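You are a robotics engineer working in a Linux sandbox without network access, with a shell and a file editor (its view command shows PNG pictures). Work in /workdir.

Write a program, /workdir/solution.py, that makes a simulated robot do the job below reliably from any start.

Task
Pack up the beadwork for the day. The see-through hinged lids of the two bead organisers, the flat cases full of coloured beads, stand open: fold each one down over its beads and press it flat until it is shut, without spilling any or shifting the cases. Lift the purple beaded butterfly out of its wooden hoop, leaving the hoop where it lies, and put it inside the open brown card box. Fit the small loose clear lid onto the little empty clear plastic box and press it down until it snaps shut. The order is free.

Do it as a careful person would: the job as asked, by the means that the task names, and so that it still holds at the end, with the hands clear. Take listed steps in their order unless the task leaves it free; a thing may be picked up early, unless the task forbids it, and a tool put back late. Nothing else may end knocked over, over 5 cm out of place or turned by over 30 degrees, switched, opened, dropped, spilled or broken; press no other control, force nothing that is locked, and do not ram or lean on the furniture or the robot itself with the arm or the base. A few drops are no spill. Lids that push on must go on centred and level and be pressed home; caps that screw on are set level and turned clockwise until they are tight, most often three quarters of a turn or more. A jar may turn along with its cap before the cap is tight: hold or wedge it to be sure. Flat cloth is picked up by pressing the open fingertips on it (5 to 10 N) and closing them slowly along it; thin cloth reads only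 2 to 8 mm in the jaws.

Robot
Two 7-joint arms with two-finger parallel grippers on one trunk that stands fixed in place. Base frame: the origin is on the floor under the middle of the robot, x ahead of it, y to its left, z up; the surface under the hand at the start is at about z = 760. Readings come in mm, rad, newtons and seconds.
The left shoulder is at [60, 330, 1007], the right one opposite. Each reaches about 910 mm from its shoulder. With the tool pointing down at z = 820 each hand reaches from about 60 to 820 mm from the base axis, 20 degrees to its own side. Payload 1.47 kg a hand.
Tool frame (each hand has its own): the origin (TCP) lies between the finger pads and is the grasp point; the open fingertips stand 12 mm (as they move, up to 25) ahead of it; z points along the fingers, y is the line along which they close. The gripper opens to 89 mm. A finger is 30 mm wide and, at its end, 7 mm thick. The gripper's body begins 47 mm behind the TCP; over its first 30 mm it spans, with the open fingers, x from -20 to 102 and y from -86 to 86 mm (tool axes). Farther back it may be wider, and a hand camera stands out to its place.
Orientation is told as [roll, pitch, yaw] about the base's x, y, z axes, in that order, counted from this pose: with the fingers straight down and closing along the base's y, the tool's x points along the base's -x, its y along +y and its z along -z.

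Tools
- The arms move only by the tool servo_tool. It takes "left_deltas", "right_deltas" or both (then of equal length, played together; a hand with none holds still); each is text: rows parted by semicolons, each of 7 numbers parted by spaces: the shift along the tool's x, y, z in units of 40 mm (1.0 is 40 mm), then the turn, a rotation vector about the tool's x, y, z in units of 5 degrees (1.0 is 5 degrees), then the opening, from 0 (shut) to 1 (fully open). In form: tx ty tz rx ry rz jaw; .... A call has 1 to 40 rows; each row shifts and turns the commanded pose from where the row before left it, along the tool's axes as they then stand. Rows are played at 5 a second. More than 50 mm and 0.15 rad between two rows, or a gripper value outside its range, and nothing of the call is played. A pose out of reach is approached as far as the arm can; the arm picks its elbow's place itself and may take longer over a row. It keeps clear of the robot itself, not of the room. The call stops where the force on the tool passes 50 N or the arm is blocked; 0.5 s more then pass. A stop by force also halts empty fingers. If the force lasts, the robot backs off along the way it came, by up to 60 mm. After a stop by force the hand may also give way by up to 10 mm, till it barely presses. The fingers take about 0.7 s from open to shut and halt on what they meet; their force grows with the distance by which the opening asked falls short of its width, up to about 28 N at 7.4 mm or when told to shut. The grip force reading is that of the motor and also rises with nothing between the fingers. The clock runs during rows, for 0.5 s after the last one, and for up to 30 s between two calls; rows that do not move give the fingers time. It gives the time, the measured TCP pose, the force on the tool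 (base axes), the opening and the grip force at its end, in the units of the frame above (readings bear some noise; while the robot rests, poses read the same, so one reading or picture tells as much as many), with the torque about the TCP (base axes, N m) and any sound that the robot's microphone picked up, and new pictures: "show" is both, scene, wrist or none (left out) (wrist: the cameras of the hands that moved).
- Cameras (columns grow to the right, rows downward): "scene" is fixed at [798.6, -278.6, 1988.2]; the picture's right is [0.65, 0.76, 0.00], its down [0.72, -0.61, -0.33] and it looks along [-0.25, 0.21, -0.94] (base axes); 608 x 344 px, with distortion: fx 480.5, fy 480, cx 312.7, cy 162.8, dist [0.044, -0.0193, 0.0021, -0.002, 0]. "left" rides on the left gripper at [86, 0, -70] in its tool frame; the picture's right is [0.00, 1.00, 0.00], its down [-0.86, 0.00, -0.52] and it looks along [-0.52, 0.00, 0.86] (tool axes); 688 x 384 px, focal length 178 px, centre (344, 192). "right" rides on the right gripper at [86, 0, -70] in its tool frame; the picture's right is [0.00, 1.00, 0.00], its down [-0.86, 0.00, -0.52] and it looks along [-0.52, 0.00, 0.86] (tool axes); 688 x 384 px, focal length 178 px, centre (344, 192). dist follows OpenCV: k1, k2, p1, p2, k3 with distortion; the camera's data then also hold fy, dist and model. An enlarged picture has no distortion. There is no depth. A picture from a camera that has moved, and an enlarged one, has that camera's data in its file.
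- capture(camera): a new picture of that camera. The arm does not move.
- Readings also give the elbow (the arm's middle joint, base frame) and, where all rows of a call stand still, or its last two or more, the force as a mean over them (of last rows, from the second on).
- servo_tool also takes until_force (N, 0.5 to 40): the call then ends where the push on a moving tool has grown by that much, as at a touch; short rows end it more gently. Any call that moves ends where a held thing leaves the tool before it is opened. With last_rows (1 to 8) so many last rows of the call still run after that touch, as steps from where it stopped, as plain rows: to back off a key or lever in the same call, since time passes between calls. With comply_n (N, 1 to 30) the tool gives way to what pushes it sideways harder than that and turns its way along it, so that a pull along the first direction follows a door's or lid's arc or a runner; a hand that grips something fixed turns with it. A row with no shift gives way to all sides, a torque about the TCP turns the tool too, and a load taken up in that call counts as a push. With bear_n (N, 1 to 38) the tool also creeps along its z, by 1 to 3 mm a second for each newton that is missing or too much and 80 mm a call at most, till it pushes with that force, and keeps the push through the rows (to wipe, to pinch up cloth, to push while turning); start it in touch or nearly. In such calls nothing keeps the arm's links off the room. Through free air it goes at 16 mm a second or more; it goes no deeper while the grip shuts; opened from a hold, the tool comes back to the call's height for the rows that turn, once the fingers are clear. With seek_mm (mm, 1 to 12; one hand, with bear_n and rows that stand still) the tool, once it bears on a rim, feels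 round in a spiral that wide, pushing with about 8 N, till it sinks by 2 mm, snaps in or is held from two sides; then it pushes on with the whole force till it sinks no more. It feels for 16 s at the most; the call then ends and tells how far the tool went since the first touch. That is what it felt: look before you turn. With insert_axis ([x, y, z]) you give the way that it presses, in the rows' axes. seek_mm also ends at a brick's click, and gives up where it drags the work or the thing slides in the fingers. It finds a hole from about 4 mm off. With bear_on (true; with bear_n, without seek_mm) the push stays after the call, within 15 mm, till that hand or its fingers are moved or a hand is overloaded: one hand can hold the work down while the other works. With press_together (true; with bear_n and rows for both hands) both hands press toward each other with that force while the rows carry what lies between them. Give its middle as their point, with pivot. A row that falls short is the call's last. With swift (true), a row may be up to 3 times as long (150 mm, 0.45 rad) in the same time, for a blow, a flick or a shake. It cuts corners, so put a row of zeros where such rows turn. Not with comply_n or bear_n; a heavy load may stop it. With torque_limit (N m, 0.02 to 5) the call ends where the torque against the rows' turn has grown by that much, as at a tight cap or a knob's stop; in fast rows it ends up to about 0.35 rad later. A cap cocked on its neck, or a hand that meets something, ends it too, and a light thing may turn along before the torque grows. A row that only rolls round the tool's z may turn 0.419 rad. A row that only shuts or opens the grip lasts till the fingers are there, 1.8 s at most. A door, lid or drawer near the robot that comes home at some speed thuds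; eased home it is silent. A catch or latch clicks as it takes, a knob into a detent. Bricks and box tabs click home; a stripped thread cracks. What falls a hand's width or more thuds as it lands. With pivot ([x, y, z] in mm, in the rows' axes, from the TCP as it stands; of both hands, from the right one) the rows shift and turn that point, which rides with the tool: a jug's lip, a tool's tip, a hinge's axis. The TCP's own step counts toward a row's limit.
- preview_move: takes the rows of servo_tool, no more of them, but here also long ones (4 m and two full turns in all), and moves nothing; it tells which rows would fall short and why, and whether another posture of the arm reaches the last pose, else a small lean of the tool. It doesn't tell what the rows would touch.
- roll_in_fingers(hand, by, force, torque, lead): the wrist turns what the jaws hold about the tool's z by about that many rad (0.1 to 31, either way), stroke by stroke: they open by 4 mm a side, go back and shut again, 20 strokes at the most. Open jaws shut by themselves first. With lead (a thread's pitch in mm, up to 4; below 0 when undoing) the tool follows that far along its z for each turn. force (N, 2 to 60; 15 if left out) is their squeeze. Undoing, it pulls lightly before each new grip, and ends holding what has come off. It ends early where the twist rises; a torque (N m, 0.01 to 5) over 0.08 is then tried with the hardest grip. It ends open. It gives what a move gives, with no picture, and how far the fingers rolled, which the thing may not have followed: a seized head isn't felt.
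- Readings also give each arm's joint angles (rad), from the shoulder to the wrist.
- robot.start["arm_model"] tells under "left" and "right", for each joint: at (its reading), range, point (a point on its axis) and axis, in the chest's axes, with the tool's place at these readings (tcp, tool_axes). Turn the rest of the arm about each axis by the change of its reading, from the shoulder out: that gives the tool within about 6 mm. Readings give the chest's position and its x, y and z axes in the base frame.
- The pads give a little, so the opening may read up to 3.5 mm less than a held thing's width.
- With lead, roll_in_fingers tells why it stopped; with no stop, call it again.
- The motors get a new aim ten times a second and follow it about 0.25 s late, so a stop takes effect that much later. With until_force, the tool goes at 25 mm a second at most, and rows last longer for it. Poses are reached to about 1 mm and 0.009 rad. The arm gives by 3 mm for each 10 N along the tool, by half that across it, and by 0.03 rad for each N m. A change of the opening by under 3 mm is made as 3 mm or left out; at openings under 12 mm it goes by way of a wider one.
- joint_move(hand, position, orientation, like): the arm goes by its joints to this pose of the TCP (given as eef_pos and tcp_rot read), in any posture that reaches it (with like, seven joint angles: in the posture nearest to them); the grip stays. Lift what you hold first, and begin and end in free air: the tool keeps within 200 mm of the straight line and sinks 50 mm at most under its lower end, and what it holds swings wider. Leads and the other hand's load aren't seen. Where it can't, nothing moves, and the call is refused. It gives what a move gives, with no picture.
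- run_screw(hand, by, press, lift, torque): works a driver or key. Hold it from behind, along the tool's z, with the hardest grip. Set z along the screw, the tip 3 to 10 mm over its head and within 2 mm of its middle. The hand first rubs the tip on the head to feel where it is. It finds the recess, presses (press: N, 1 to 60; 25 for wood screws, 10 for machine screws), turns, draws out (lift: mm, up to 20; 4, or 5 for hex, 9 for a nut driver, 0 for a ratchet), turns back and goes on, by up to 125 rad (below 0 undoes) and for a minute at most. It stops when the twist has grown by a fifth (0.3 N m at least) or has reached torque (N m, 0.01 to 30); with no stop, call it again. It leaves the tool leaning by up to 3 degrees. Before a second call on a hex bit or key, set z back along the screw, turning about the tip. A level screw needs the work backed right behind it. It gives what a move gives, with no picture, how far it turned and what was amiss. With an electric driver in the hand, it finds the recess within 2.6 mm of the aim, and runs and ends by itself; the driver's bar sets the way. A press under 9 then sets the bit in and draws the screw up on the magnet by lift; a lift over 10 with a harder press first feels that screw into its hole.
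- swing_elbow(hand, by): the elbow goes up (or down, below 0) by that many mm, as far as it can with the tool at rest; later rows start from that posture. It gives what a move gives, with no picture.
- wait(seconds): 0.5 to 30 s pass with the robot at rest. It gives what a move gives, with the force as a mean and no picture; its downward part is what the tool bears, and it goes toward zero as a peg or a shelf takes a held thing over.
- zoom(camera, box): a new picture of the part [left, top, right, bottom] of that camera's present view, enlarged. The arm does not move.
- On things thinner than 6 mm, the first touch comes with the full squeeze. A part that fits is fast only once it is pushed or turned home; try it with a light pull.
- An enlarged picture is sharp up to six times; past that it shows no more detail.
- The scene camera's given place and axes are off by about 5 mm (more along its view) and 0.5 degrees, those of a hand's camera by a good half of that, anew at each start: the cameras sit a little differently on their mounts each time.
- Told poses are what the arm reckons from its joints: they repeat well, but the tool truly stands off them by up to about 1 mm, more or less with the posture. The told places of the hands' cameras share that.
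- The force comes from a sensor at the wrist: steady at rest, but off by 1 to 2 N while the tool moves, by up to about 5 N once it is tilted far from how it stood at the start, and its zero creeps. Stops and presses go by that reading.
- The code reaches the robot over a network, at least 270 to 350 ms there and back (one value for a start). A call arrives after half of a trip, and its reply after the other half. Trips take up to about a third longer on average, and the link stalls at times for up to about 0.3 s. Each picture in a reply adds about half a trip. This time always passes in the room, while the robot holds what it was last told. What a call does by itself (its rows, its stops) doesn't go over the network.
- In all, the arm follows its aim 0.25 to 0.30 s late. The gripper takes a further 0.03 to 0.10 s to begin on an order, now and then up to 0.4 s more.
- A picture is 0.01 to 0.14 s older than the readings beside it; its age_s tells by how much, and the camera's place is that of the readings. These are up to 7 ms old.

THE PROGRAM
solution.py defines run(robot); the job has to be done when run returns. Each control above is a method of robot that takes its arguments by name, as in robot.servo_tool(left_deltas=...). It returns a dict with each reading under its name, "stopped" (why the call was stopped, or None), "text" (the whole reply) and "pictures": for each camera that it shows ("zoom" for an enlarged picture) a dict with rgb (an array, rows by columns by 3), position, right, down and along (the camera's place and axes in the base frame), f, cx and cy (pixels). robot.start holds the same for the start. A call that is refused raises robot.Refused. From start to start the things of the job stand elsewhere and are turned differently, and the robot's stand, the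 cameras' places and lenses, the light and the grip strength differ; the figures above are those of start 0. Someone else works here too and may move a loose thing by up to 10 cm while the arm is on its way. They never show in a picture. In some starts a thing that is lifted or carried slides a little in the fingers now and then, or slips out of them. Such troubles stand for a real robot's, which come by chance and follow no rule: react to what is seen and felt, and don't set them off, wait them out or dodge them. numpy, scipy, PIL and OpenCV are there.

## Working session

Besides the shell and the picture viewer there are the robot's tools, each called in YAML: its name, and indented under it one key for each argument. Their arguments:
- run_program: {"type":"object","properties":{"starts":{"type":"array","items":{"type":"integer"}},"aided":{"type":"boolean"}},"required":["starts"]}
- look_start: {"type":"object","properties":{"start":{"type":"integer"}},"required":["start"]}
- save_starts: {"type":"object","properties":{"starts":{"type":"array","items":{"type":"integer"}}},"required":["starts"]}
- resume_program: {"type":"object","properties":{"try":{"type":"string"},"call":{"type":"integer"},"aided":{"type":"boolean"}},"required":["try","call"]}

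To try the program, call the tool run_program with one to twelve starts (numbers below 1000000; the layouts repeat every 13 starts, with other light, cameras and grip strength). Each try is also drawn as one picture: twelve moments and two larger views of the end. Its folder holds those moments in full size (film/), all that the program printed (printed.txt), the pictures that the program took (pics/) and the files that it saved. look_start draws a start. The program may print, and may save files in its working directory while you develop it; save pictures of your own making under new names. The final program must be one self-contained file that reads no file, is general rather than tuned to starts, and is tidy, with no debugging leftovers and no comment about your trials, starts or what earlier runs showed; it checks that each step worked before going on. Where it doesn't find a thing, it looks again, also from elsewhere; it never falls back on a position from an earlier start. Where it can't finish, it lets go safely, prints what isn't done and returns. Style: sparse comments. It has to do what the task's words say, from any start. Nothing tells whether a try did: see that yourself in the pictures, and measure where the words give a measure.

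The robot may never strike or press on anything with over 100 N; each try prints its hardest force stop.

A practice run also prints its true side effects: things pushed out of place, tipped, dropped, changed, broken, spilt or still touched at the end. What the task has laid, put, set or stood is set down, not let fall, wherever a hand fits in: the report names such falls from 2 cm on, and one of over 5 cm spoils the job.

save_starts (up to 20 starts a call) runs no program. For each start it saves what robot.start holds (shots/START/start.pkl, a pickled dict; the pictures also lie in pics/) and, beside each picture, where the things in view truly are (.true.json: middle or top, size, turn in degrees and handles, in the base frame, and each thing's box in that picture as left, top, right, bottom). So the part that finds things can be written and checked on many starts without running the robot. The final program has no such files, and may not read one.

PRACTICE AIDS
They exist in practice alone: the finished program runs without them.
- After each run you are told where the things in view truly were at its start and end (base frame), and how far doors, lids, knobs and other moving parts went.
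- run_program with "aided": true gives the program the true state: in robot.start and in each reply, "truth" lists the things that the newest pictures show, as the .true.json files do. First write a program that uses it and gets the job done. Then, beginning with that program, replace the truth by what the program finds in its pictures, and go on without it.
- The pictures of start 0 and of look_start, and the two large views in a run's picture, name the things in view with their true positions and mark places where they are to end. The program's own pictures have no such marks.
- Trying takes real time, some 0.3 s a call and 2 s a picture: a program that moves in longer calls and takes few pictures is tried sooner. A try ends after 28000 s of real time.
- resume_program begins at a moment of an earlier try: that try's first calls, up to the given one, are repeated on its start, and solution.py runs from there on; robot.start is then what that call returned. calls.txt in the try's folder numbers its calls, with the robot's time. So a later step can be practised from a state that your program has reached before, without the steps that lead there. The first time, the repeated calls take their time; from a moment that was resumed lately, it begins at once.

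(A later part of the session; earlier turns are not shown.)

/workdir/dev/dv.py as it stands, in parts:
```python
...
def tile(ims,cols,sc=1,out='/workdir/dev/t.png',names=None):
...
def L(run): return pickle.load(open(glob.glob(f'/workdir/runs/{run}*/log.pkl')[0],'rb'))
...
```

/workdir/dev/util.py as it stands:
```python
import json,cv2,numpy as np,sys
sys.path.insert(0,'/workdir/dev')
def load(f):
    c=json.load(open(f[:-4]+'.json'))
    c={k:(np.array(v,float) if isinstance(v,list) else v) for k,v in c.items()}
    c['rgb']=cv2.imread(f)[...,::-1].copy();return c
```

run_program:
  starts: [5,104,105,106,108,110,111,113]

```text
start 5: the program ran to its end; ended at 381 s after 197 calls; force stops 0; side effects: hoop outer was pushed out of place; hoop inner was pushed out of place; picture: runs/028_start5/film.png
truly, at the start (base frame, mm): cut bead organiser lid middle [659.0, -113.0, 831.0], turned to 91.0 degrees (shut 0.0, open 180.0); seed bead organiser lid middle [626.0, 189.0, 846.0], turned to 91.0 degrees (shut 0.0, open 180.0); beaded felt butterfly middle [778.0, 15.0, 777.0], turned -90.0 degrees; brown gift box top [288.0, -65.0, 761.0], turned 66.0 degrees; small findings box middle [378.0, 173.0, 769.0], turned 138.0 degrees; spray bottle trigger middle [348.0, -747.0, 935.0], turned to -0.0 degrees (shut 0.0, open 20.0); spray bottle middle [385.0, -747.0, 870.0], turned 0.0 degrees; brown gift box lid middle [370.0, -630.0, 767.0], turned -90.0 degrees; iron heat dial middle [665.0, -670.0, 844.0], turned to 0.0 degrees (shut 0.0, open 270.0); rubber stamp middle [255.0, -740.0, 799.0], turned -10.0 degrees; iron middle [650.0, -670.0, 841.0], turned 0.0 degrees; ink pad lid middle [323.0, -832.0, 762.0], turned to 180.0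 degrees (shut 0.0, open 180.0); order card middle [245.0, -625.0, 760.0], turned -93.0 degrees; silicone iron rest middle [650.0, -670.0, 762.0], turned -90.0 degrees; hand vacuum middle [614.0, -832.0, 836.0], turned 0.0 degrees; ink pad middle [249.0, -832.0, 766.0], turned -90.0 degrees
truly, at the end (base frame, mm): cut bead organiser lid middle [697.0, -73.0, 786.0], turned to -0.0 degrees (shut 0.0, open 180.0); seed bead organiser lid middle [679.0, 140.0, 786.0], turned to -0.0 degrees (shut 0.0, open 180.0); beaded felt butterfly middle [276.0, -65.0, 764.0], turned -161.0 degrees; brown gift box top [288.0, -65.0, 761.0], turned 67.0 degrees; small findings box middle [380.0, 174.0, 769.0], turned 138.0 degrees; spray bottle trigger middle [348.0, -747.0, 935.0], turned to -0.0 degrees (shut 0.0, open 20.0); spray bottle middle [385.0, -747.0, 870.0], turned 0.0 degrees; order card middle [245.0, -625.0, 760.0], turned -93.0 degrees; brown gift box lid middle [370.0, -630.0, 767.0], turned -90.0 degrees; rubber stamp middle [255.0, -740.0, 799.0], turned -10.0 degrees; lilac floss skein middle [306.0, 774.0, 768.0], turned -101.0 degrees; coral floss skein middle [495.0, 512.0, 767.0], turned -92.0 degrees; ink pad middle [249.0, -832.0, 766.0], turned -90.0 degrees; ink pad lid middle [323.0, -832.0, 762.0], turned to 180.0 degrees (shut 0.0, open 180.0); teal floss skein middle [519.0, 510.0, 767.0], turned -89.0 degrees
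truly, parts that move: cut bead organiser lid turns from 0 (shut) to 180 (open) degrees: 91 at the start, -0 to 91 on the way, -0 at the end; seed bead organiser lid turns from 0 (shut) to 180 (open) degrees: 91 at the start, -0 to 91 on the way, -0 at the end; spray bottle trigger turns from 0 (shut) to 20 (open) degrees: -0 at the start, -0 to -0 on the way, -0 at the end; iron heat dial turns from 0 (shut) to 270 (open) degrees: 0 at the start, 0 to 0 on the way, 0 at the end; ink pad lid turns from 0 (shut) to 180 (open) degrees: 180 at the start, 180 to 180 on the way, 180 at the end; bead spinner power button slides from 0 (shut) to 2 (open) mm: -0 at the start, -0 to -0 on the way, -0 at the end; embroidery hoop thumbscrew turns from 0 (shut) to 1440 (open) degrees: -0 at the start, -0 to -0 on the way, 0 at the end; light box power button slides from 0 (shut) to 2 (open) mm: -0 at the start, -0 to -0 on the way, -0 at the end
Trying to put the butterfly in the card box: the fingers missed the butterfly.
All done.

start 104: the program ran to its end; ended at 338 s after 168 calls; force stops 0; side effects: none; picture: runs/028_start104/film.png
truly, at the start (base frame, mm): cut bead organiser lid middle [709.0, -113.0, 831.0], turned to 91.0 degrees (shut 0.0, open 180.0); seed bead organiser lid middle [676.0, 189.0, 846.0], turned to 91.0 degrees (shut 0.0, open 180.0); beaded felt butterfly middle [828.0, 15.0, 777.0], turned -90.0 degrees; brown gift box top [312.0, 259.0, 761.0], turned 69.0 degrees; small findings box middle [306.0, 87.0, 769.0], turned 149.0 degrees; spray bottle trigger middle [398.0, -747.0, 935.0], turned to -0.0 degrees (shut 0.0, open 20.0); spray bottle middle [435.0, -747.0, 870.0], turned 0.0 degrees; brown gift box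 lid middle [420.0, -630.0, 767.0], turned -90.0 degrees; brown gift box middle [312.0, 259.0, 777.0], turned 69.0 degrees; rubber stamp middle [305.0, -740.0, 799.0], turned -10.0 degrees; iron heat dial middle [715.0, -670.0, 844.0], turned to 0.0 degrees (shut 0.0, open 270.0); order card middle [295.0, -625.0, 760.0], turned -93.0 degrees; ink pad lid middle [373.0, -832.0, 762.0], turned to 180.0 degrees (shut 0.0, open 180.0); iron middle [700.0, -670.0, 841.0], turned 0.0 degrees; ink pad middle [299.0, -832.0, 766.0], turned -90.0 degrees; hand vacuum middle [664.0, -832.0, 836.0], turned 0.0 degrees
truly, at the end (base frame, mm): cut bead organiser lid middle [747.0, -73.0, 786.0], turned to -0.0 degrees (shut 0.0, open 180.0); seed bead organiser lid middle [729.0, 140.0, 786.0], turned to -0.0 degrees (shut 0.0, open 180.0); beaded felt butterfly middle [317.0, 256.0, 764.0], turned 26.0 degrees; brown gift box top [311.0, 259.0, 761.0], turned 70.0 degrees; small findings box middle [308.0, 88.0, 769.0], turned 150.0 degrees; order card middle [295.0, -625.0, 760.0], turned -93.0 degrees; rubber stamp middle [305.0, -740.0, 799.0], turned -10.0 degrees; spray bottle middle [435.0, -747.0, 870.0], turned 0.0 degrees; brown gift box lid middle [420.0, -630.0, 767.0], turned -90.0 degrees; lilac floss skein middle [356.0, 774.0, 768.0], turned -101.0 degrees; ink pad middle [299.0, -832.0, 766.0], turned -90.0 degrees
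truly, parts that move: cut bead organiser lid turns from 0 (shut) to 180 (open) degrees: 91 at the start, -0 to 91 on the way, -0 at the end; seed bead organiser lid turns from 0 (shut) to 180 (open) degrees: 91 at the start, -0 to 91 on the way, -0 at the end; spray bottle trigger turns from 0 (shut) to 20 (open) degrees: -0 at the start, -0 to -0 on the way, -0 at the end; iron heat dial turns from 0 (shut) to 270 (open) degrees: 0 at the start, 0 to 0 on the way, 0 at the end; ink pad lid turns from 0 (shut) to 180 (open) degrees: 180 at the start, 180 to 180 on the way, 180 at the end; embroidery hoop thumbscrew turns from 0 (shut) to 1440 (open) degrees: -0 at the start, -0 to -0 on the way, 0 at the end
All done.

start 105: the program ran to its end; ended at 339 s after 163 calls; force stops 0; side effects: none; picture: runs/028_start105/film.png
truly, at the start (base frame, mm): cut bead organiser lid middle [659.0, -113.0, 831.0], turned to 91.0 degrees (shut 0.0, open 180.0); seed bead organiser lid middle [626.0, 189.0, 846.0], turned to 91.0 degrees (shut 0.0, open 180.0); beaded felt butterfly middle [778.0, 15.0, 777.0], turned -90.0 degrees; brown gift box top [302.0, 291.0, 761.0], turned -11.0 degrees; small findings box middle [335.0, -69.0, 769.0], turned -35.0 degrees; brown gift box middle [302.0, 291.0, 777.0], turned -11.0 degrees; small findings box lid middle [430.0, -160.0, 763.0], turned -90.0 degrees; tailor's chalk middle [562.0, -293.0, 763.0], turned -55.0 degrees; seed bead organiser middle [679.0, 140.0, 775.0], turned 47.0 degrees
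truly, at the end (base frame, mm): cut bead organiser lid middle [697.0, -73.0, 786.0], turned to -0.0 degrees (shut 0.0, open 180.0); seed bead organiser lid middle [679.0, 141.0, 786.0], turned to -0.0 degrees (shut 0.0, open 180.0); beaded felt butterfly middle [300.0, 303.0, 764.0], turned 122.0 degrees; brown gift box top [302.0, 291.0, 761.0], turned -11.0 degrees; small findings box middle [332.0, -69.0, 769.0], turned -35.0 degrees; spray bottle trigger middle [348.0, -747.0, 935.0], turned to -0.0 degrees (shut 0.0, open 20.0); spray bottle middle [385.0, -747.0, 870.0], turned 0.0 degrees; order card middle [245.0, -625.0, 760.0], turned -93.0 degrees; brown gift box lid middle [370.0, -630.0, 767.0], turned -90.0 degrees; rubber stamp middle [255.0, -740.0, 799.0], turned -10.0 degrees; lilac floss skein middle [306.0, 774.0, 768.0], turned -101.0 degrees; coral floss skein middle [495.0, 512.0, 767.0], turned -92.0 degrees; ink pad middle [249.0, -832.0, 766.0], turned -90.0 degrees; teal floss skein middle [519.0, 510.0, 767.0], turned -89.0 degrees; ink pad lid middle [323.0, -832.0, 762.0], turned to 180.0 degrees (shut 0.0, open 180.0)
truly, parts that move: cut bead organiser lid turns from 0 (shut) to 180 (open) degrees: 91 at the start, -0 to 91 on the way, -0 at the end; seed bead organiser lid turns from 0 (shut) to 180 (open) degrees: 91 at the start, -0 to 91 on the way, -0 at the end; spray bottle trigger turns from 0 (shut) to 20 (open) degrees: -0 at the start, -0 to -0 on the way, -0 at the end; ink pad lid turns from 0 (shut) to 180 (open) degrees: 180 at the start, 180 to 180 on the way, 180 at the end; iron heat dial turns from 0 (shut) to 270 (open) degrees: 0 at the start, 0 to 0 on the way, 0 at the end; bead spinner power button slides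 from 0 (shut) to 2 (open) mm: -0 at the start, -0 to -0 on the way, -0 at the end; embroidery hoop thumbscrew turns from 0 (shut) to 1440 (open) degrees: -0 at the start, -0 to -0 on the way, 0 at the end
All done.

start 106: the program ran to its end; ended at 384 s after 211 calls; force stops 0; side effects: none; picture: runs/028_start106/film.png
truly, at the start (base frame, mm): cut bead organiser lid middle [659.0, -63.0, 831.0], turned to 91.0 degrees (shut 0.0, open 180.0); seed bead organiser lid middle [626.0, 239.0, 846.0], turned to 91.0 degrees (shut 0.0, open 180.0); beaded felt butterfly middle [778.0, 65.0, 777.0], turned -90.0 degrees; brown gift box top [377.0, 292.0, 761.0], turned -80.0 degrees; small findings box middle [336.0, -181.0, 769.0], turned -19.0 degrees; brown gift box middle [377.0, 292.0, 777.0], turned -80.0 degrees; small findings box lid middle [430.0, -110.0, 763.0], turned -90.0 degrees; seed bead organiser middle [679.0, 190.0, 775.0], turned 47.0 degrees; black felt sheet middle [674.0, 102.0, 764.0], turned -90.0 degrees; tailor's chalk middle [562.0, -244.0, 763.0], turned -55.0 degrees; grid mat middle [708.0, 100.0, 761.0], turned -90.0 degrees
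truly, at the end (base frame, mm): cut bead organiser lid middle [697.0, -23.0, 786.0], turned to -0.0 degrees (shut 0.0, open 180.0); seed bead organiser lid middle [679.0, 190.0, 786.0], turned to -0.0 degrees (shut 0.0, open 180.0); beaded felt butterfly middle [366.0, 284.0, 764.0], turned -126.0 degrees; brown gift box top [377.0, 292.0, 761.0], turned -80.0 degrees; small findings box middle [334.0, -183.0, 769.0], turned -19.0 degrees; spray bottle trigger middle [348.0, -697.0, 935.0], turned to -0.0 degrees (shut 0.0, open 20.0); spray bottle middle [385.0, -697.0, 870.0], turned 0.0 degrees; rubber stamp middle [255.0, -690.0, 799.0], turned -10.0 degrees; order card middle [245.0, -575.0, 760.0], turned -93.0 degrees; brown gift box lid middle [370.0, -580.0, 767.0], turned -90.0 degrees; ink pad middle [249.0, -782.0, 766.0], turned -90.0 degrees; ink pad lid middle [323.0, -782.0, 762.0], turned to 180.0 degrees (shut 0.0, open 180.0); coral floss skein middle [495.0, 562.0, 767.0], turned -92.0 degrees; lilac floss skein middle [306.0, 824.0, 768.0], turned -101.0 degrees; teal floss skein middle [519.0, 560.0, 767.0], turned -89.0 degrees
truly, parts that move: cut bead organiser lid turns from 0 (shut) to 180 (open) degrees: 91 at the start, -0 to 91 on the way, -0 at the end; seed bead organiser lid turns from 0 (shut) to 180 (open) degrees: 91 at the start, -0 to 91 on the way, -0 at the end; ink pad lid turns from 0 (shut) to 180 (open) degrees: 180 at the start, 180 to 180 on the way, 180 at the end; iron heat dial turns from 0 (shut) to 270 (open) degrees: 0 at the start, 0 to 0 on the way, 0 at the end; hand vacuum power button slides from 0 (shut) to 2 (open) mm: -0 at the start, -0 to -0 on the way, -0 at the end; bead spinner power button slides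 from 0 (shut) to 2 (open) mm: -0 at the start, -0 to -0 on the way, -0 at the end; embroidery hoop thumbscrew turns from 0 (shut) to 1440 (open) degrees: -0 at the start, -0 to -0 on the way, 0 at the end; spinner turntable turns from 0 (shut) to 360 (open) degrees: 0 at the start, 0 to 0 on the way, 0 at the end
Trying to put the butterfly in the card box: the butterfly slipped out.
All done.

start 108: the program ran to its end; ended at 1005 s after 537 calls; force stops 0; side effects: none; picture: runs/028_start108/film.png
truly, at the start (base frame, mm): cut bead organiser lid middle [659.0, -113.0, 831.0], turned to 91.0 degrees (shut 0.0, open 180.0); seed bead organiser lid middle [626.0, 189.0, 846.0], turned to 91.0 degrees (shut 0.0, open 180.0); beaded felt butterfly middle [778.0, 15.0, 777.0], turned -90.0 degrees; brown gift box top [272.0, 135.0, 761.0], turned 109.0 degrees; small findings box middle [329.0, -144.0, 769.0], turned -176.0 degrees; small findings box lid middle [430.0, -160.0, 763.0], turned -90.0 degrees; brown gift box middle [272.0, 135.0, 777.0], turned 109.0 degrees; tailor's chalk middle [562.0, -293.0, 763.0], turned -55.0 degrees; seed bead organiser middle [679.0, 140.0, 775.0], turned 47.0 degrees; black felt sheet middle [674.0, 52.0, 764.0], turned -90.0 degrees
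truly, at the end (base frame, mm): cut bead organiser lid middle [697.0, -73.0, 786.0], turned to -0.0 degrees (shut 0.0, open 180.0); seed bead organiser lid middle [679.0, 140.0, 786.0], turned to -0.0 degrees (shut 0.0, open 180.0); beaded felt butterfly middle [277.0, 132.0, 764.0], turned -168.0 degrees; brown gift box top [272.0, 134.0, 761.0], turned 109.0 degrees; small findings box middle [252.0, -156.0, 769.0], turned -170.0 degrees; spray bottle middle [385.0, -747.0, 870.0], turned 0.0 degrees; order card middle [245.0, -625.0, 760.0], turned -93.0 degrees; rubber stamp middle [255.0, -740.0, 799.0], turned -10.0 degrees; brown gift box lid middle [370.0, -630.0, 767.0], turned -90.0 degrees; lilac floss skein middle [306.0, 774.0, 768.0], turned -101.0 degrees; coral floss skein middle [495.0, 512.0, 767.0], turned -92.0 degrees; ink pad middle [249.0, -832.0, 766.0], turned -90.0 degrees; teal floss skein middle [519.0, 510.0, 767.0], turned -89.0 degrees; ink pad lid middle [323.0, -832.0, 762.0], turned to 180.0 degrees (shut 0.0, open 180.0)
truly, parts that move: cut bead organiser lid turns from 0 (shut) to 180 (open) degrees: 91 at the start, -0 to 91 on the way, -0 at the end; seed bead organiser lid turns from 0 (shut) to 180 (open) degrees: 91 at the start, -0 to 91 on the way, -0 at the end; ink pad lid turns from 0 (shut) to 180 (open) degrees: 180 at the start, 180 to 180 on the way, 180 at the end; iron heat dial turns from 0 (shut) to 270 (open) degrees: 0 at the start, 0 to 0 on the way, 0 at the end; embroidery hoop thumbscrew turns from 0 (shut) to 1440 (open) degrees: -0 at the start, -0 to -0 on the way, 0 at the end; light box power button slides from 0 (shut) to 2 (open) mm: -0 at the start, -0 to -0 on the way, -0 at the end; kitchen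 scale tare button slides from 0 (shut) to 2 (open) mm: -0 at the start, -0 to -0 on the way, -0 at the end
Trying to snap the small lid on: the small box is no longer where it was.
Trying to snap the small lid on: the small lid slipped out.
Trying to snap the small lid on: the small lid is no longer where it was.
Trying to snap the small lid on: the small box is no longer where it was.
Trying to snap the small lid on: the small box is no longer where it was.
Trying to snap the small lid on: the fingers came down on something.
Trying to snap the small lid on: the small lid is no longer where it was.
Trying to snap the small lid on: the small lid slipped out.
Trying to put the butterfly in the card box: the butterfly slipped out.
Trying to put the butterfly in the card box: the butterfly slipped out.
Not done: snap the small lid on

start 110: the program ran to its end; ended at 339 s after 170 calls; force stops 0; side effects: none; picture: runs/028_start110/film.png
truly, at the start (base frame, mm): cut bead organiser lid middle [659.0, -113.0, 831.0], turned to 91.0 degrees (shut 0.0, open 180.0); seed bead organiser lid middle [626.0, 189.0, 846.0], turned to 91.0 degrees (shut 0.0, open 180.0); beaded felt butterfly middle [778.0, 15.0, 777.0], turned -90.0 degrees; brown gift box top [344.0, 301.0, 761.0], turned 30.0 degrees; small findings box middle [343.0, 26.0, 769.0], turned 66.0 degrees; small findings box lid middle [430.0, -160.0, 763.0], turned -90.0 degrees; tailor's chalk middle [562.0, -294.0, 763.0], turned -55.0 degrees; brown gift box middle [344.0, 301.0, 777.0], turned 30.0 degrees; cut bead organiser middle [698.0, -72.0, 775.0], turned 137.0 degrees
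truly, at the end (base frame, mm): cut bead organiser lid middle [697.0, -73.0, 786.0], turned to -0.0 degrees (shut 0.0, open 180.0); seed bead organiser lid middle [679.0, 140.0, 786.0], turned to -0.0 degrees (shut 0.0, open 180.0); beaded felt butterfly middle [336.0, 307.0, 764.0], turned 161.0 degrees; brown gift box top [344.0, 301.0, 761.0], turned 30.0 degrees; small findings box middle [344.0, 24.0, 769.0], turned 65.0 degrees; spray bottle middle [385.0, -747.0, 870.0], turned 0.0 degrees; order card middle [245.0, -625.0, 760.0], turned -93.0 degrees; brown gift box lid middle [370.0, -630.0, 767.0], turned -90.0 degrees; rubber stamp middle [255.0, -740.0, 799.0], turned -10.0 degrees; lilac floss skein middle [306.0, 774.0, 768.0], turned -101.0 degrees; coral floss skein middle [495.0, 512.0, 767.0], turned -92.0 degrees; ink pad middle [249.0, -832.0, 766.0], turned -90.0 degrees; ink pad lid middle [323.0, -832.0, 762.0], turned to 180.0 degrees (shut 0.0, open 180.0); teal floss skein middle [519.0, 510.0, 767.0], turned -89.0 degrees
truly, parts that move: cut bead organiser lid turns from 0 (shut) to 180 (open) degrees: 91 at the start, -0 to 91 on the way, -0 at the end; seed bead organiser lid turns from 0 (shut) to 180 (open) degrees: 91 at the start, -0 to 91 on the way, -0 at the end; ink pad lid turns from 0 (shut) to 180 (open) degrees: 180 at the start, 180 to 180 on the way, 180 at the end; iron heat dial turns from 0 (shut) to 270 (open) degrees: 0 at the start, 0 to 0 on the way, 0 at the end; bead spinner power button slides from 0 (shut) to 2 (open) mm: -0 at the start, -0 to -0 on the way, -0 at the end; embroidery hoop thumbscrew turns from 0 (shut) to 1440 (open) degrees: -0 at the start, -0 to -0 on the way, 0 at the end; light box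 power button slides from 0 (shut) to 2 (open) mm: -0 at the start, -0 to -0 on the way, -0 at the end
All done.

start 111: the program ran to its end; ended at 341 s after 171 calls; force stops 0; side effects: none; picture: runs/028_start111/film.png
truly, at the start (base frame, mm): cut bead organiser lid middle [659.0, -63.0, 831.0], turned to 91.0 degrees (shut 0.0, open 180.0); seed bead organiser lid middle [626.0, 239.0, 846.0], turned to 91.0 degrees (shut 0.0, open 180.0); beaded felt butterfly middle [778.0, 65.0, 777.0], turned -90.0 degrees; brown gift box top [315.0, 328.0, 761.0], turned -166.0 degrees; small findings box middle [345.0, -226.0, 769.0], turned -172.0 degrees; spray bottle trigger middle [348.0, -697.0, 935.0], turned to -0.0 degrees (shut 0.0, open 20.0); spray bottle middle [385.0, -697.0, 870.0], turned 0.0 degrees; iron heat dial middle [665.0, -620.0, 844.0], turned to 0.0 degrees (shut 0.0, open 270.0); hand vacuum power button middle [694.0, -782.0, 912.0], slid to -0.0 (shut 0.0, open 2.0); brown gift box middle [315.0, 328.0, 777.0], turned -166.0 degrees; brown gift box lid middle [370.0, -580.0, 767.0], turned -90.0 degrees; iron middle [650.0, -620.0, 841.0], turned 0.0 degrees; hand vacuum middle [614.0, -782.0, 836.0], turned 0.0 degrees; rubber stamp middle [255.0, -690.0, 799.0], turned -10.0 degrees; silicone iron rest middle [650.0, -620.0, 762.0], turned -90.0 degrees; ink pad lid middle [323.0, -782.0, 762.0], turned to 180.0 degrees (shut 0.0, open 180.0)
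truly, at the end (base frame, mm): cut bead organiser lid middle [697.0, -23.0, 786.0], turned to -0.0 degrees (shut 0.0, open 180.0); seed bead organiser lid middle [679.0, 190.0, 786.0], turned to -0.0 degrees (shut 0.0, open 180.0); beaded felt butterfly middle [312.0, 334.0, 764.0], turned 149.0 degrees; brown gift box top [316.0, 328.0, 761.0], turned -166.0 degrees; small findings box middle [345.0, -228.0, 769.0], turned -172.0 degrees; spray bottle trigger middle [348.0, -697.0, 935.0], turned to -0.0 degrees (shut 0.0, open 20.0); spray bottle middle [385.0, -697.0, 870.0], turned 0.0 degrees; rubber stamp middle [255.0, -690.0, 799.0], turned -10.0 degrees; order card middle [245.0, -575.0, 760.0], turned -93.0 degrees; brown gift box lid middle [370.0, -580.0, 767.0], turned -90.0 degrees; ink pad middle [249.0, -782.0, 766.0], turned -90.0 degrees; ink pad lid middle [323.0, -782.0, 762.0], turned to 180.0 degrees (shut 0.0, open 180.0); coral floss skein middle [495.0, 562.0, 767.0], turned -92.0 degrees; lilac floss skein middle [306.0, 824.0, 768.0], turned -101.0 degrees; brown gift box middle [316.0, 328.0, 777.0], turned -166.0 degrees; teal floss skein middle [519.0, 560.0, 767.0], turned -89.0 degrees
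truly, parts that move: cut bead organiser lid turns from 0 (shut) to 180 (open) degrees: 91 at the start, -0 to 91 on the way, -0 at the end; seed bead organiser lid turns from 0 (shut) to 180 (open) degrees: 91 at the start, -0 to 91 on the way, -0 at the end; spray bottle trigger turns from 0 (shut) to 20 (open) degrees: -0 at the start, -0 to -0 on the way, -0 at the end; iron heat dial turns from 0 (shut) to 270 (open) degrees: 0 at the start, 0 to 0 on the way, 0 at the end; hand vacuum power button slides from 0 (shut) to 2 (open) mm: -0 at the start, -0 to -0 on the way, -0 at the end; ink pad lid turns from 0 (shut) to 180 (open) degrees: 180 at the start, 180 to 180 on the way, 180 at the end; embroidery hoop thumbscrew turns from 0 (shut) to 1440 (open) degrees: -0 at the start, -0 to -0 on the way, 0 at the end; light box power button slides from 0 (shut) to 2 (open) mm: -0 at the start, -0 to -0 on the way, -0 at the end
All done.

start 113: the program ran to its end; ended at 375 s after 189 calls; force stops 0; side effects: none; picture: runs/028_start113/film.png
truly, at the start (base frame, mm): cut bead organiser lid middle [659.0, -113.0, 831.0], turned to 91.0 degrees (shut 0.0, open 180.0); seed bead organiser lid middle [626.0, 189.0, 846.0], turned to 91.0 degrees (shut 0.0, open 180.0); beaded felt butterfly middle [778.0, 15.0, 777.0], turned -90.0 degrees; brown gift box top [306.0, 295.0, 761.0], turned 177.0 degrees; small findings box middle [234.0, -58.0, 769.0], turned 59.0 degrees; small findings box lid middle [430.0, -160.0, 763.0], turned -90.0 degrees; brown gift box middle [306.0, 295.0, 777.0], turned 177.0 degrees; tailor's chalk middle [562.0, -293.0, 763.0], turned -55.0 degrees
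truly, at the end (base frame, mm): cut bead organiser lid middle [697.0, -73.0, 786.0], turned to -0.0 degrees (shut 0.0, open 180.0); seed bead organiser lid middle [679.0, 140.0, 786.0], turned to -0.0 degrees (shut 0.0, open 180.0); beaded felt butterfly middle [305.0, 301.0, 764.0], turned 131.0 degrees; brown gift box top [307.0, 293.0, 761.0], turned 177.0 degrees; small findings box middle [235.0, -61.0, 769.0], turned 59.0 degrees; spray bottle middle [385.0, -747.0, 870.0], turned 0.0 degrees; order card middle [245.0, -625.0, 760.0], turned -93.0 degrees; brown gift box lid middle [370.0, -630.0, 767.0], turned -90.0 degrees; rubber stamp middle [255.0, -740.0, 799.0], turned -10.0 degrees; lilac floss skein middle [306.0, 774.0, 768.0], turned -101.0 degrees; coral floss skein middle [495.0, 512.0, 767.0], turned -92.0 degrees; ink pad middle [249.0, -832.0, 766.0], turned -90.0 degrees; teal floss skein middle [519.0, 510.0, 767.0], turned -89.0 degrees; ink pad lid middle [323.0, -832.0, 762.0], turned to 180.0 degrees (shut 0.0, open 180.0)
truly, parts that move: cut bead organiser lid turns from 0 (shut) to 180 (open) degrees: 91 at the start, -0 to 91 on the way, -0 at the end; seed bead organiser lid turns from 0 (shut) to 180 (open) degrees: 91 at the start, -0 to 91 on the way, -0 at the end; ink pad lid turns from 0 (shut) to 180 (open) degrees: 180 at the start, 180 to 180 on the way, 180 at the end; iron heat dial turns from 0 (shut) to 270 (open) degrees: 0 at the start, 0 to 0 on the way, 0 at the end; bead spinner power button slides from 0 (shut) to 2 (open) mm: -0 at the start, -0 to -0 on the way, -0 at the end; embroidery hoop thumbscrew turns from 0 (shut) to 1440 (open) degrees: -0 at the start, -0 to -0 on the way, 0 at the end; light box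 power button slides from 0 (shut) to 2 (open) mm: -0 at the start, -0 to -0 on the way, -0 at the end
Trying to snap the small lid on: the small lid slipped out.
All done.
```

```bash
cd /workdir && grep -n "" runs/028_start5/dbg.txt | sed -n '/sight card box/,$p' | cut -d: -f2- | cut -c1-170
```

```text
14 sight card box [288.3 -64.9 795. ] 66.57 1.16
15 sight butterfly [783.2  17.3 776. ] 340.77 1.62
17 butterfly [783.   17.7 777.7  -1.5  -8.1 -18.7] 0.59
18 relook left 15.00 0 [783.8  17.6 778.1  -0.6  -7.7 -19. ] 0.49
18 corner [ 4.5 -0.7 -0.5] [-0.2, 1.0, 0.3]
18 gripped 10.40 12.90
18 STOP left stopped in row 5 (left hand): the held thing left the tool; the commanded pose is now the measured one [791.8  13.3 819.1] []
18 lifted 7.20 0.00
18 FAILED the fingers missed the butterfly
19 sight card box [288.5 -65.4 795. ] 66.54 1.15
20 sight butterfly [774.9  19.4 776. ] 334.26 1.59
22 butterfly [774.6  19.6 781.1  -0.1 -11.8 -25.6] 0.57
23 relook left 15.00 0 [775.3  19.8 782.    0.6 -11.2 -25.5] 0.51
23 corner [ 5.3  0.6 -1.4] [-0.6, 1.4, 0.1]
23 gripped 10.80 11.50
23 lifted 10.10 8.70
23 carry [782.2  16.4 879. ] 9.70 7.90
23 angle -156.00 rel -27.91
23 carry [281.7 -82.6 878. ] 9.10 7.10
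24 sight card box [287.3 -66.3 795. ] 66.16 0.51
24 carry [280.4 -83.8 878. ] 9.10 7.90
24 set down [279.4 -69.7 766.4] True
25 sight butterfly [280.5 -68.6 776. ] 270.64 1.69
27 butterfly [279.9 -68.2 763.3   1.5   0.1 -89.9] 0.71
27 swing left [ 307.8    8.1 1119.6] [-0.1 -0.7  0.7  2.2  0.7  1.3 -0.7] [ 260.  580. 1120.]
27 swung [ 260.5  579.4 1120. ] [-0.9 -0.5 -0.   2.1  0.   1.6  0. ]
```

```bash
cd /workdir && sed -n '/sight small box/,/sight card box/p' runs/028_start108/dbg.txt | grep -v "sight small" | sed 's/ *-\?0\. \+-\?0\. / /' | cut -c1-130
```

```text
8 genuine small box [ 328.3 -144.6  777.6     4.4] 0.95 opacity 0.73
10 candidates small lid [ 305.4 -144. ] 1.26 [1029.6  311.2] 1.22 [ 414.2 -159.4] 1.09 [734.   9.] 0.78
11 genuine small lid [ 327.6 -138.6  765.1     4.4] 1.00 opacity 0.74
12 genuine small box [ 328.  -144.2  777.6     4.4] 0.98 opacity 0.78
13 genuine small lid [ 323.9 -146.9  765.     4.3] 0.96 opacity 0.81
14 genuine small box [ 328.4 -144.4  777.6     4.3] 0.99 opacity 0.77
15 genuine small lid [ 324.2 -146.9  765.     4.3] 0.96 opacity 0.81
16 genuine small lid [ 318.7 -144.4  765.1     4.4] 0.95 opacity 0.85
16 table [ 319.2 -144.4  782.1]
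16 gripped 40.40 19.80 [ 318.6 -144.3  784.4]
16 carry [ 318.4 -143.9  827.9] 40.40 19.20
16 carry [ 283.8 -147.5  828. ] 40.40 19.70
18 FAILED the small box is no longer where it was
19 genuine small box [ 328.1 -143.5  777.6     4.4] 0.96 opacity 0.79
20 genuine small lid [ 323.9 -146.4  765.     4.4] 0.94 opacity 0.79
21 genuine small box [ 328.  -143.3  777.6     4.4] 0.97 opacity 0.80
22 genuine small lid [ 323.4 -145.8  765.     4.4] 0.97 opacity 0.82
23 genuine small box [ 327.8 -143.5  777.6     4.4] 0.99 opacity 0.80
24 genuine small lid [ 323.7 -146.1  765.     4.4] 0.97 opacity 0.82
25 genuine small lid [ 318.2 -143.5  765.1     4.6] 0.96 opacity 0.85
25 table [ 318.4 -143.7  781.8]
25 gripped 40.40 19.80 [ 318.3 -144.   784. ]
25 carry [ 318.2 -144.1  828.2] 40.40 19.90
25 carry [ 284.6 -147.1  828.2] 40.40 0.00
25 FAILED the small lid slipped out
25 STOP right stopped in row 1 (right hand): the held thing left the tool; the commanded pose is now the measured one [ 284.2 -146
27 genuine small box [ 250.3 -149.   777.6    -2.5] 0.68 opacity 0.97
28 genuine small box [ 251.7 -148.5  777.6   177.5] 0.91 opacity 0.86
30 candidates small lid [ 226.2 -147.8] 1.25 [1029.5  311.1] 1.22 [ 414.2 -159.4] 1.11 [734.   9.] 0.78
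31 genuine small lid [ 247.7 -154.6  765.   177.3] 0.90 opacity 0.85
32 genuine small box [ 251.6 -148.8  777.6    -2.3] 0.89 opacity 0.86
34 genuine small lid [ 249.5 -141.2  765.    -2.4] 0.78 opacity 0.78
35 genuine small box [ 251.7 -148.8  777.6    -2.3] 0.95 opacity 0.85
36 genuine small lid [ 250.6 -148.9  765.    87.7] 0.62 opacity 0.86
37 genuine small lid [ 254.2 -154.9  765.    87.9] 0.41 opacity 0.97
38 FAILED the small lid is no longer where it was
39 genuine small box [ 251.5 -148.8  777.6   177.5] 0.87 opacity 0.85
40 genuine small lid [ 246.7 -153.   765.   177.7] 0.85 opacity 0.87
41 genuine small box [ 252.2 -147.4  777.6   177.6] 1.00 opacity 0.78
42 genuine small lid [ 246.8 -152.8  765.   177.5] 0.85 opacity 0.86
43 genuine small box [ 251.8 -146.9  777.6   177.7] 1.00 opacity 0.78
44 genuine small lid [ 247.  -152.7  765.   177.6] 0.85 opacity 0.86
45 genuine small lid [ 242.5 -147.2  765.1    -2.5] 0.98 opacity 0.97
45 table [ 242.4 -146.8  782. ]
45 gripped 40.40 19.50 [ 242.3 -146.8  783.9]
45 carry [ 242.3 -147.4  827.7] 40.40 19.60
45 carry [ 207.2 -146.1  827.9] 40.40 19.10
47 FAILED the small box is no longer where it was
48 genuine small box [ 253.1 -146.9  777.6   177.5] 1.00 opacity 0.77
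49 genuine small lid [ 251.8 -142.1  765.    -2.4] 1.00 opacity 0.78
49 swing left [ 241.9 -145.4 1122.5] [ 0.3  0.2  1.1  1.4 -0.2  1.6  0.1] [ 260.  580. 1120.]
49 swung [ 261.3  579.5 1119.7] [-0.9 -0.5  0.   2.1  0.   1.6  0. ]
50 genuine small box [ 252.5 -148.6  777.6   177.7] 0.87 opacity 0.86
51 genuine small lid [ 247.3 -152.5  765.   177.6] 0.88 opacity 0.88
52 genuine small box [ 253.1 -147.   777.6   177.6] 1.00 opacity 0.74
52 swing left [ 243.1 -151.9 1120. ] [ 0.3  0.3  1.1  1.4 -0.2  1.6  0.2] [ 260.  580. 1120.]
52 swung [ 258.1  580.8 1119.8] [-0.9 -0.5 -0.   2.1 -0.   1.6  0. ]
53 genuine small lid [ 247.5 -152.6  765.   177.6] 0.87 opacity 0.87
54 genuine small lid [ 243.3 -146.8  765.1    -2.5] 0.97 opacity 0.96
54 table [ 243.3 -146.5  782. ]
54 gripped 40.40 19.10 [ 243.  -146.5  784. ]
54 carry [ 243.  -146.6  828.4] 40.40 19.90
54 carry [ 208.6 -145.6  828.2] 40.40 19.90
56 FAILED the small box is no longer where it was
57 genuine small box [ 252.5 -145.9  777.6   177.8] 0.99 opacity 0.76
57 swing left [ 249.3 -153.2 1038.4] [ 0.3  0.2  1.1  1.7 -0.2  1.4  0.2] [ 243.3 -146.8 1040. ]
57 swung [ 242.8 -147.  1039.8] [ 1.2  0.1  0.   1.7 -0.   1.3  0. ]
58 genuine small lid [ 250.6 -141.2  765.   177.8] 0.89 opacity 0.79
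59 genuine small box [ 252.4 -147.5  777.6   177.9] 0.89 opacity 0.86
60 genuine small lid [ 247.6 -151.6  765.   177.8] 0.92 opacity 0.87
61 genuine small box [ 252.4 -147.8  777.6   177.8] 0.95 opacity 0.86
62 genuine small lid [ 251.2 -147.4  765.    87.8] 0.62 opacity 0.86
63 genuine small lid [ 251.1 -158.5  765.    -2.2] 0.71 opacity 0.98
63 table [ 250.2 -159.   792.6]
63 FAILED the fingers came down on something
64 genuine small box [ 251.6 -156.7  777.6    10. ] 0.81 opacity 0.83
64 swing left [ 262.1  580.2 1118. ] [ 0.1 -0.7 -0.6  2.1 -0.4  1.7  0.4] [ 251.1 -158.5 1040. ]
64 swung [ 252.2 -157.5 1040. ] [ 1.2  0.2  0.   1.6 -0.   1.3 -0. ]
65 genuine small lid [ 249.9 -150.4  765.1     9.9] 1.00 opacity 0.79
66 genuine small box [ 250.9 -156.8  777.6     9.9] 0.78 opacity 0.84
66 swing left [ 259.   578.8 1120.6] [ 0.1 -0.7 -0.6  2.1 -0.4  1.7  0.4] [ 249.9 -150.4 1040. ]
66 swung [ 259.   578.8 1120.6] [ 0.1 -0.7 -0.6  2.1 -0.4  1.7  0.4]
67 genuine small lid [ 249.6 -151.3  765.     9.9] 1.00 opacity 0.80
69 FAILED the small lid is no longer where it was
70 genuine small box [ 251.2 -156.5  777.6     9.8] 0.78 opacity 0.86
72 candidates small lid [ 226.4 -156.1] 1.27 [1029.6  311.2] 1.22 [ 414.2 -159.5] 1.10 [734.   9.] 0.78
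77 genuine small lid [ 429.7 -159.7  765.    90. ] 1.00 opacity 0.43
78 genuine small box [ 251.3 -156.5  777.6     9.8] 0.76 opacity 0.83
78 swing left [ 259.1  580.2 1120.2] [ 0.3 -0.8 -0.7  2.  -0.5  1.8  0.6] [ 429.7 -159.7 1040. ]
78 swung [ 430.2 -158.2 1040.5] [ 0.9  0.5  0.1  1.1 -0.   1.5  0. ]
79 genuine small lid [ 429.3 -159.6  765.    90. ] 0.99 opacity 0.40
80 genuine small lid [ 429.5 -159.8  765.    90. ] 0.97 opacity 0.29
80 table [ 429.1 -159.4  782.6]
80 gripped 43.20 25.00 [ 429.2 -159.2  784.4]
80 carry [ 429.1 -159.7  827.6] 43.20 25.50
80 STOP left stopped in row 12 (left hand): the held thing left the tool; the commanded pose is now the measured one [ 326.5 -173.
80 carry [ 326.5 -173.4  829.2] 34.10 0.00
80 FAILED the small lid slipped out
81 sight card box [270.8 134.9 795. ] 108.64 1.15
```

```bash
cd /workdir/dev && python3 -c "
from dv import *
g=L('028_start5')
ims=[g[i]['rgb'] for i in (15,20,22,23)]
f=cv2.imread(sorted(glob.glob('/workdir/runs/028_start5/film/*.png'))[-1])[...,::-1];print(f.shape)
f0=cv2.imread(sorted(glob.glob('/workdir/runs/028_start5/film/*.png'))[-3])[...,::-1]
tile(ims+[cv2.resize(f0,(688,384)),cv2.resize(f,(688,384))],2,1.0,names=[15,20,22,23,'film9','end'])"; ls /workdir/runs/028_start5/film
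```

```text
(400, 640, 3)
00_0s.png
01_19s.png
02_43s.png
03_71s.png
04_89s.png
05_113s.png
06_135s.png
07_177s.png
08_210s.png
09_267s.png
10_313s.png
11_381s.png
```

View /workdir/dev/t.png

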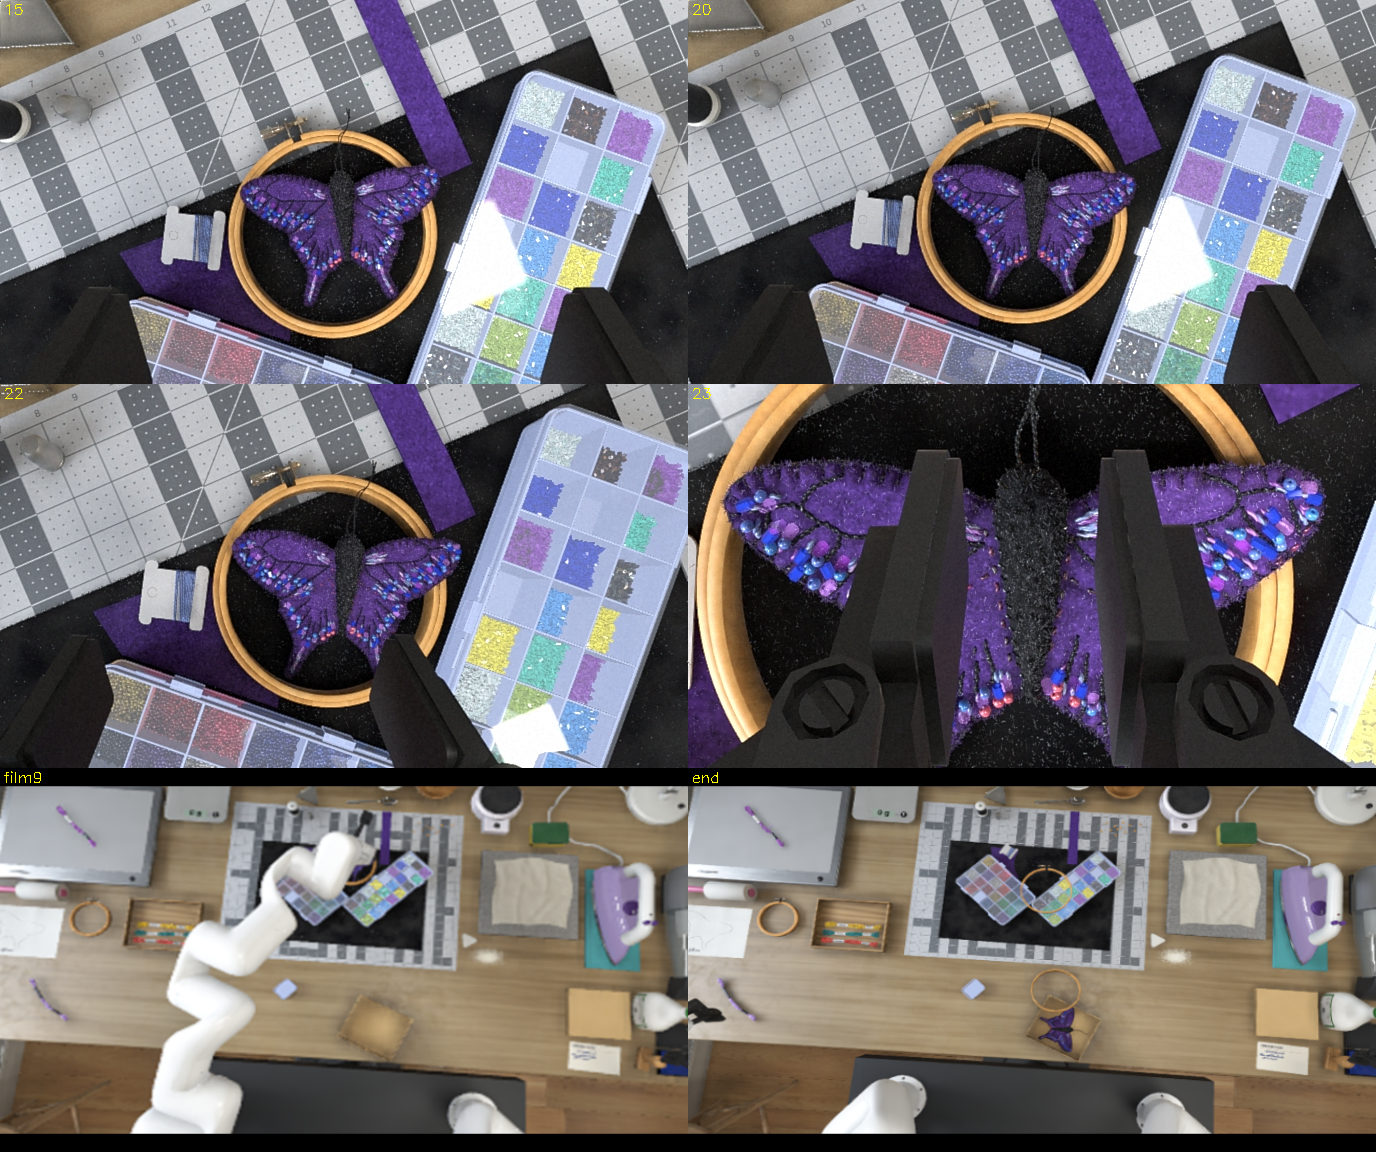

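```bash
cd /workdir && python3 - <<'E'
import pickle,numpy as np
J=pickle.load(open('runs/028_start5/joints.pkl','rb'))
calls=[l.split() for l in open('runs/028_start5/calls.txt')]
for i,side,p,R,q,t,w,f in J:
    if i in(18,23) and side=='left':
        c=[c[0]+c[3][:2] for c in calls if c[0].isdigit() and abs(float(c[1])-t)<0.06]
        print(i,c,t,p.round(1),w,f)
E
cat > dev/x1.py <<'E'
import numpy as np
def run(robot):
    def T(r): print(r.get('left_eef_pos'),[ (t['name'][-12:],t.get('centre'),t.get('yaw'),t.get('tilt')) for t in r.get('truth',[]) if 'butter' in t['name'] or 'ring' in t['name']])
    T(robot.zoom(camera='left',box=[144,100,544,324]))
    from scipy.spatial.transform import Rotation
    R=Rotation.from_euler('xyz',robot.start['left_tcp_rot']).as_matrix()@np.diag([-1,1,-1])
    d=R.T@[0,0,10]/40
    for k in range(3):
        r=robot.servo_tool(left_deltas=';'.join(['%f %f %f 0 0 0 0.07865'%tuple(d)]*2));print(r['left_eef_pos'],r['left_ft_force'],robot.wait(seconds=1)['left_ft_force'])
        T(robot.zoom(camera='left',box=[144,100,544,324]))
E
cp dev/x1.py solution.py
```

```text
18 ['130se'] 256.5 [790.4  14.  811.2] 23.6 0.1
18 ['131wa'] 257.9 [790.4  14.1 811. ] 23.6 0.1
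18 ['132se'] 259.7 [792.6  14.6 812.4] 23.6 0.0
18 ['133wa'] 260.9 [792.6  14.6 812.4] 23.6 0.1
18 ['134se'] 263.9 [792.2  14.5 807.1] 23.6 0.1
18 ['135se'] 266.8 [792.2  14.5 807.2] 10.4 12.9
18 ['136se'] 268.3 [791.8  13.3 819.1] 7.2 0.0
18 ['137se'] 269.7 [791.8  13.9 854.5] 7.2 0.0
18 ['138se'] 275.7 [ 259.   579.5 1119.8] 7.2 0.0
23 ['159se'] 313.3 [781.6  16.6 816.9] 23.6 0.1
23 ['160wa'] 314.6 [781.8  16.6 817.4] 23.6 0.0
23 ['161wa'] 315.9 [781.8  16.7 817.4] 23.6 0.2
23 ['162se'] 316.9 [781.6  15.3 817.2] 23.6 0.1
23 ['163wa'] 318.2 [781.6  15.5 817.1] 23.6 0.2
23 ['164se'] 319.2 [781.7  16.9 816.1] 23.6 0.0
23 ['165wa'] 320.6 [781.6  16.7 816.2] 23.6 0.0
23 ['166se'] 323.5 [782.5  16.8 810.7] 23.6 0.0
23 ['167se'] 326.3 [782.5  16.6 811.2] 10.8 11.5
23 ['168se'] 328.2 [781.8  16.9 826.2] 10.1 8.7
23 ['169se'] 330.2 [782.2  16.4 879. ] 9.7 7.9
23 ['171se'] 337.2 [281.7 -82.6 878. ] 9.1 7.1
23 ['172wa'] 338.5 [281.9 -82.8 878.1] 9.1 7.6
```

resume_program:
  try: "028_start5"
  call: 168
  aided: true

```text
start 5: the program ran to its end; ended at 339 s after 10 calls; force stops 0; side effects: hoop inner was pushed out of place; butterfly is still touched; picture: runs/029_start5/film.png
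truly, at the start (base frame, mm): cut bead organiser lid middle [659.0, -113.0, 831.0], turned to 91.0 degrees (shut 0.0, open 180.0); seed bead organiser lid middle [626.0, 189.0, 846.0], turned to 91.0 degrees (shut 0.0, open 180.0); beaded felt butterfly middle [778.0, 15.0, 777.0], turned -90.0 degrees; brown gift box top [288.0, -65.0, 761.0], turned 66.0 degrees; small findings box middle [378.0, 173.0, 769.0], turned 138.0 degrees; spray bottle trigger middle [348.0, -747.0, 935.0], turned to -0.0 degrees (shut 0.0, open 20.0); spray bottle middle [385.0, -747.0, 870.0], turned 0.0 degrees; brown gift box lid middle [370.0, -630.0, 767.0], turned -90.0 degrees; iron heat dial middle [665.0, -670.0, 844.0], turned to 0.0 degrees (shut 0.0, open 270.0); rubber stamp middle [255.0, -740.0, 799.0], turned -10.0 degrees; iron middle [650.0, -670.0, 841.0], turned 0.0 degrees; ink pad lid middle [323.0, -832.0, 762.0], turned to 180.0 degrees (shut 0.0, open 180.0); order card middle [245.0, -625.0, 760.0], turned -93.0 degrees; silicone iron rest middle [650.0, -670.0, 762.0], turned -90.0 degrees; hand vacuum middle [614.0, -832.0, 836.0], turned 0.0 degrees; ink pad middle [249.0, -832.0, 766.0], turned -90.0 degrees
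truly, at the end (base frame, mm): cut bead organiser lid middle [697.0, -73.0, 786.0], turned to -0.0 degrees (shut 0.0, open 180.0); seed bead organiser lid middle [679.0, 140.0, 786.0], turned to -0.0 degrees (shut 0.0, open 180.0); beaded felt butterfly middle [769.0, 19.0, 854.0], turned -95.0 degrees; brown gift box top [288.0, -65.0, 761.0], turned 66.0 degrees; small findings box middle [380.0, 174.0, 769.0], turned 138.0 degrees; embroidery hoop inner ring middle [756.0, 30.0, 780.0], turned -95.0 degrees; embroidery hoop outer ring middle [767.0, 30.0, 770.0], turned -94.0 degrees; embroidery hoop thumbscrew middle [838.0, 35.0, 770.0], turned to 0.0 degrees (shut 0.0, open 1440.0); grid mat middle [708.0, 50.0, 761.0], turned -90.0 degrees; blue floss bobbin middle [805.0, 118.0, 767.0], turned -30.0 degrees; purple felt offcut middle [766.0, 125.0, 765.0], turned -90.0 degrees; purple felt strip middle [862.0, -57.0, 764.0], its own corners [[777.0, -45.0, 765.0], [777.0, -71.0, 765.0], [947.0, -68.0, 764.0], [947.0, -42.0, 764.0]], 100% lying open; black felt sheet middle [674.0, 52.0, 764.0], turned -90.0 degrees; cut bead organiser middle [698.0, -72.0, 775.0], turned 137.0 degrees; seed bead organiser middle [679.0, 140.0, 775.0], turned 47.0 degrees; thimble middle [914.0, 155.0, 773.0], turned -90.0 degrees
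truly, parts that move: cut bead organiser lid turns from 0 (shut) to 180 (open) degrees: 91 at the start, -0 to 91 on the way, -0 at the end; seed bead organiser lid turns from 0 (shut) to 180 (open) degrees: 91 at the start, -0 to 91 on the way, -0 at the end; spray bottle trigger turns from 0 (shut) to 20 (open) degrees: -0 at the start, -0 to -0 on the way, -0 at the end; iron heat dial turns from 0 (shut) to 270 (open) degrees: 0 at the start, 0 to 0 on the way, 0 at the end; ink pad lid turns from 0 (shut) to 180 (open) degrees: 180 at the start, 180 to 180 on the way, 180 at the end; bead spinner power button slides from 0 (shut) to 2 (open) mm: -0 at the start, -0 to -0 on the way, -0 at the end; light box power button slides from 0 (shut) to 2 (open) mm: -0 at the start, -0 to -0 on the way, -0 at the end; embroidery hoop thumbscrew turns from 0 (shut) to 1440 (open) degrees: 0 at the start, 0 to 0 on the way, 0 at the end
None [('lt butterfly', [770.0, 19.0, 794.0], -95.0, 3), ('p inner ring', [773.0, 32.0, 779.0], -94.0, 10), ('p outer ring', [779.0, 32.0, 774.0], -95.0, 6)]
[782.0, 17.0, 845.5] [-0.2, 1.6, -0.9] [-0.2, 1.5, -0.5]
None [('lt butterfly', [770.0, 19.0, 813.0], -95.0, 4), ('p inner ring', [771.0, 33.0, 789.0], -94.0, 18), ('p outer ring', [776.0, 32.0, 783.0], -94.0, 14)]
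[782.1, 17.3, 866.2] [0.0, 1.3, -0.5] [0.0, 1.2, -0.2]
None [('lt butterfly', [770.0, 19.0, 834.0], -95.0, 4), ('p inner ring', [756.0, 30.0, 780.0], -95.0, 10), ('p outer ring', [767.0, 30.0, 770.0], -94.0, 1)]
[781.3, 16.6, 886.7] [-0.4, 1.3, -0.3] [-0.4, 1.4, -0.4]
None [('lt butterfly', [769.0, 19.0, 854.0], -95.0, 4), ('p inner ring', [756.0, 30.0, 780.0], -95.0, 10), ('p outer ring', [767.0, 30.0, 770.0], -94.0, 1)]
```

```bash
cd /workdir/dev && python3 -c "
from dv import *
ims=[cv2.imread(f)[...,::-1] for f in sorted(glob.glob('/workdir/runs/029_start5/pics/*zoom.png'))]
tile(ims,2,1.0,names=[15,35,55,75])"
```

```text
(no output)
```

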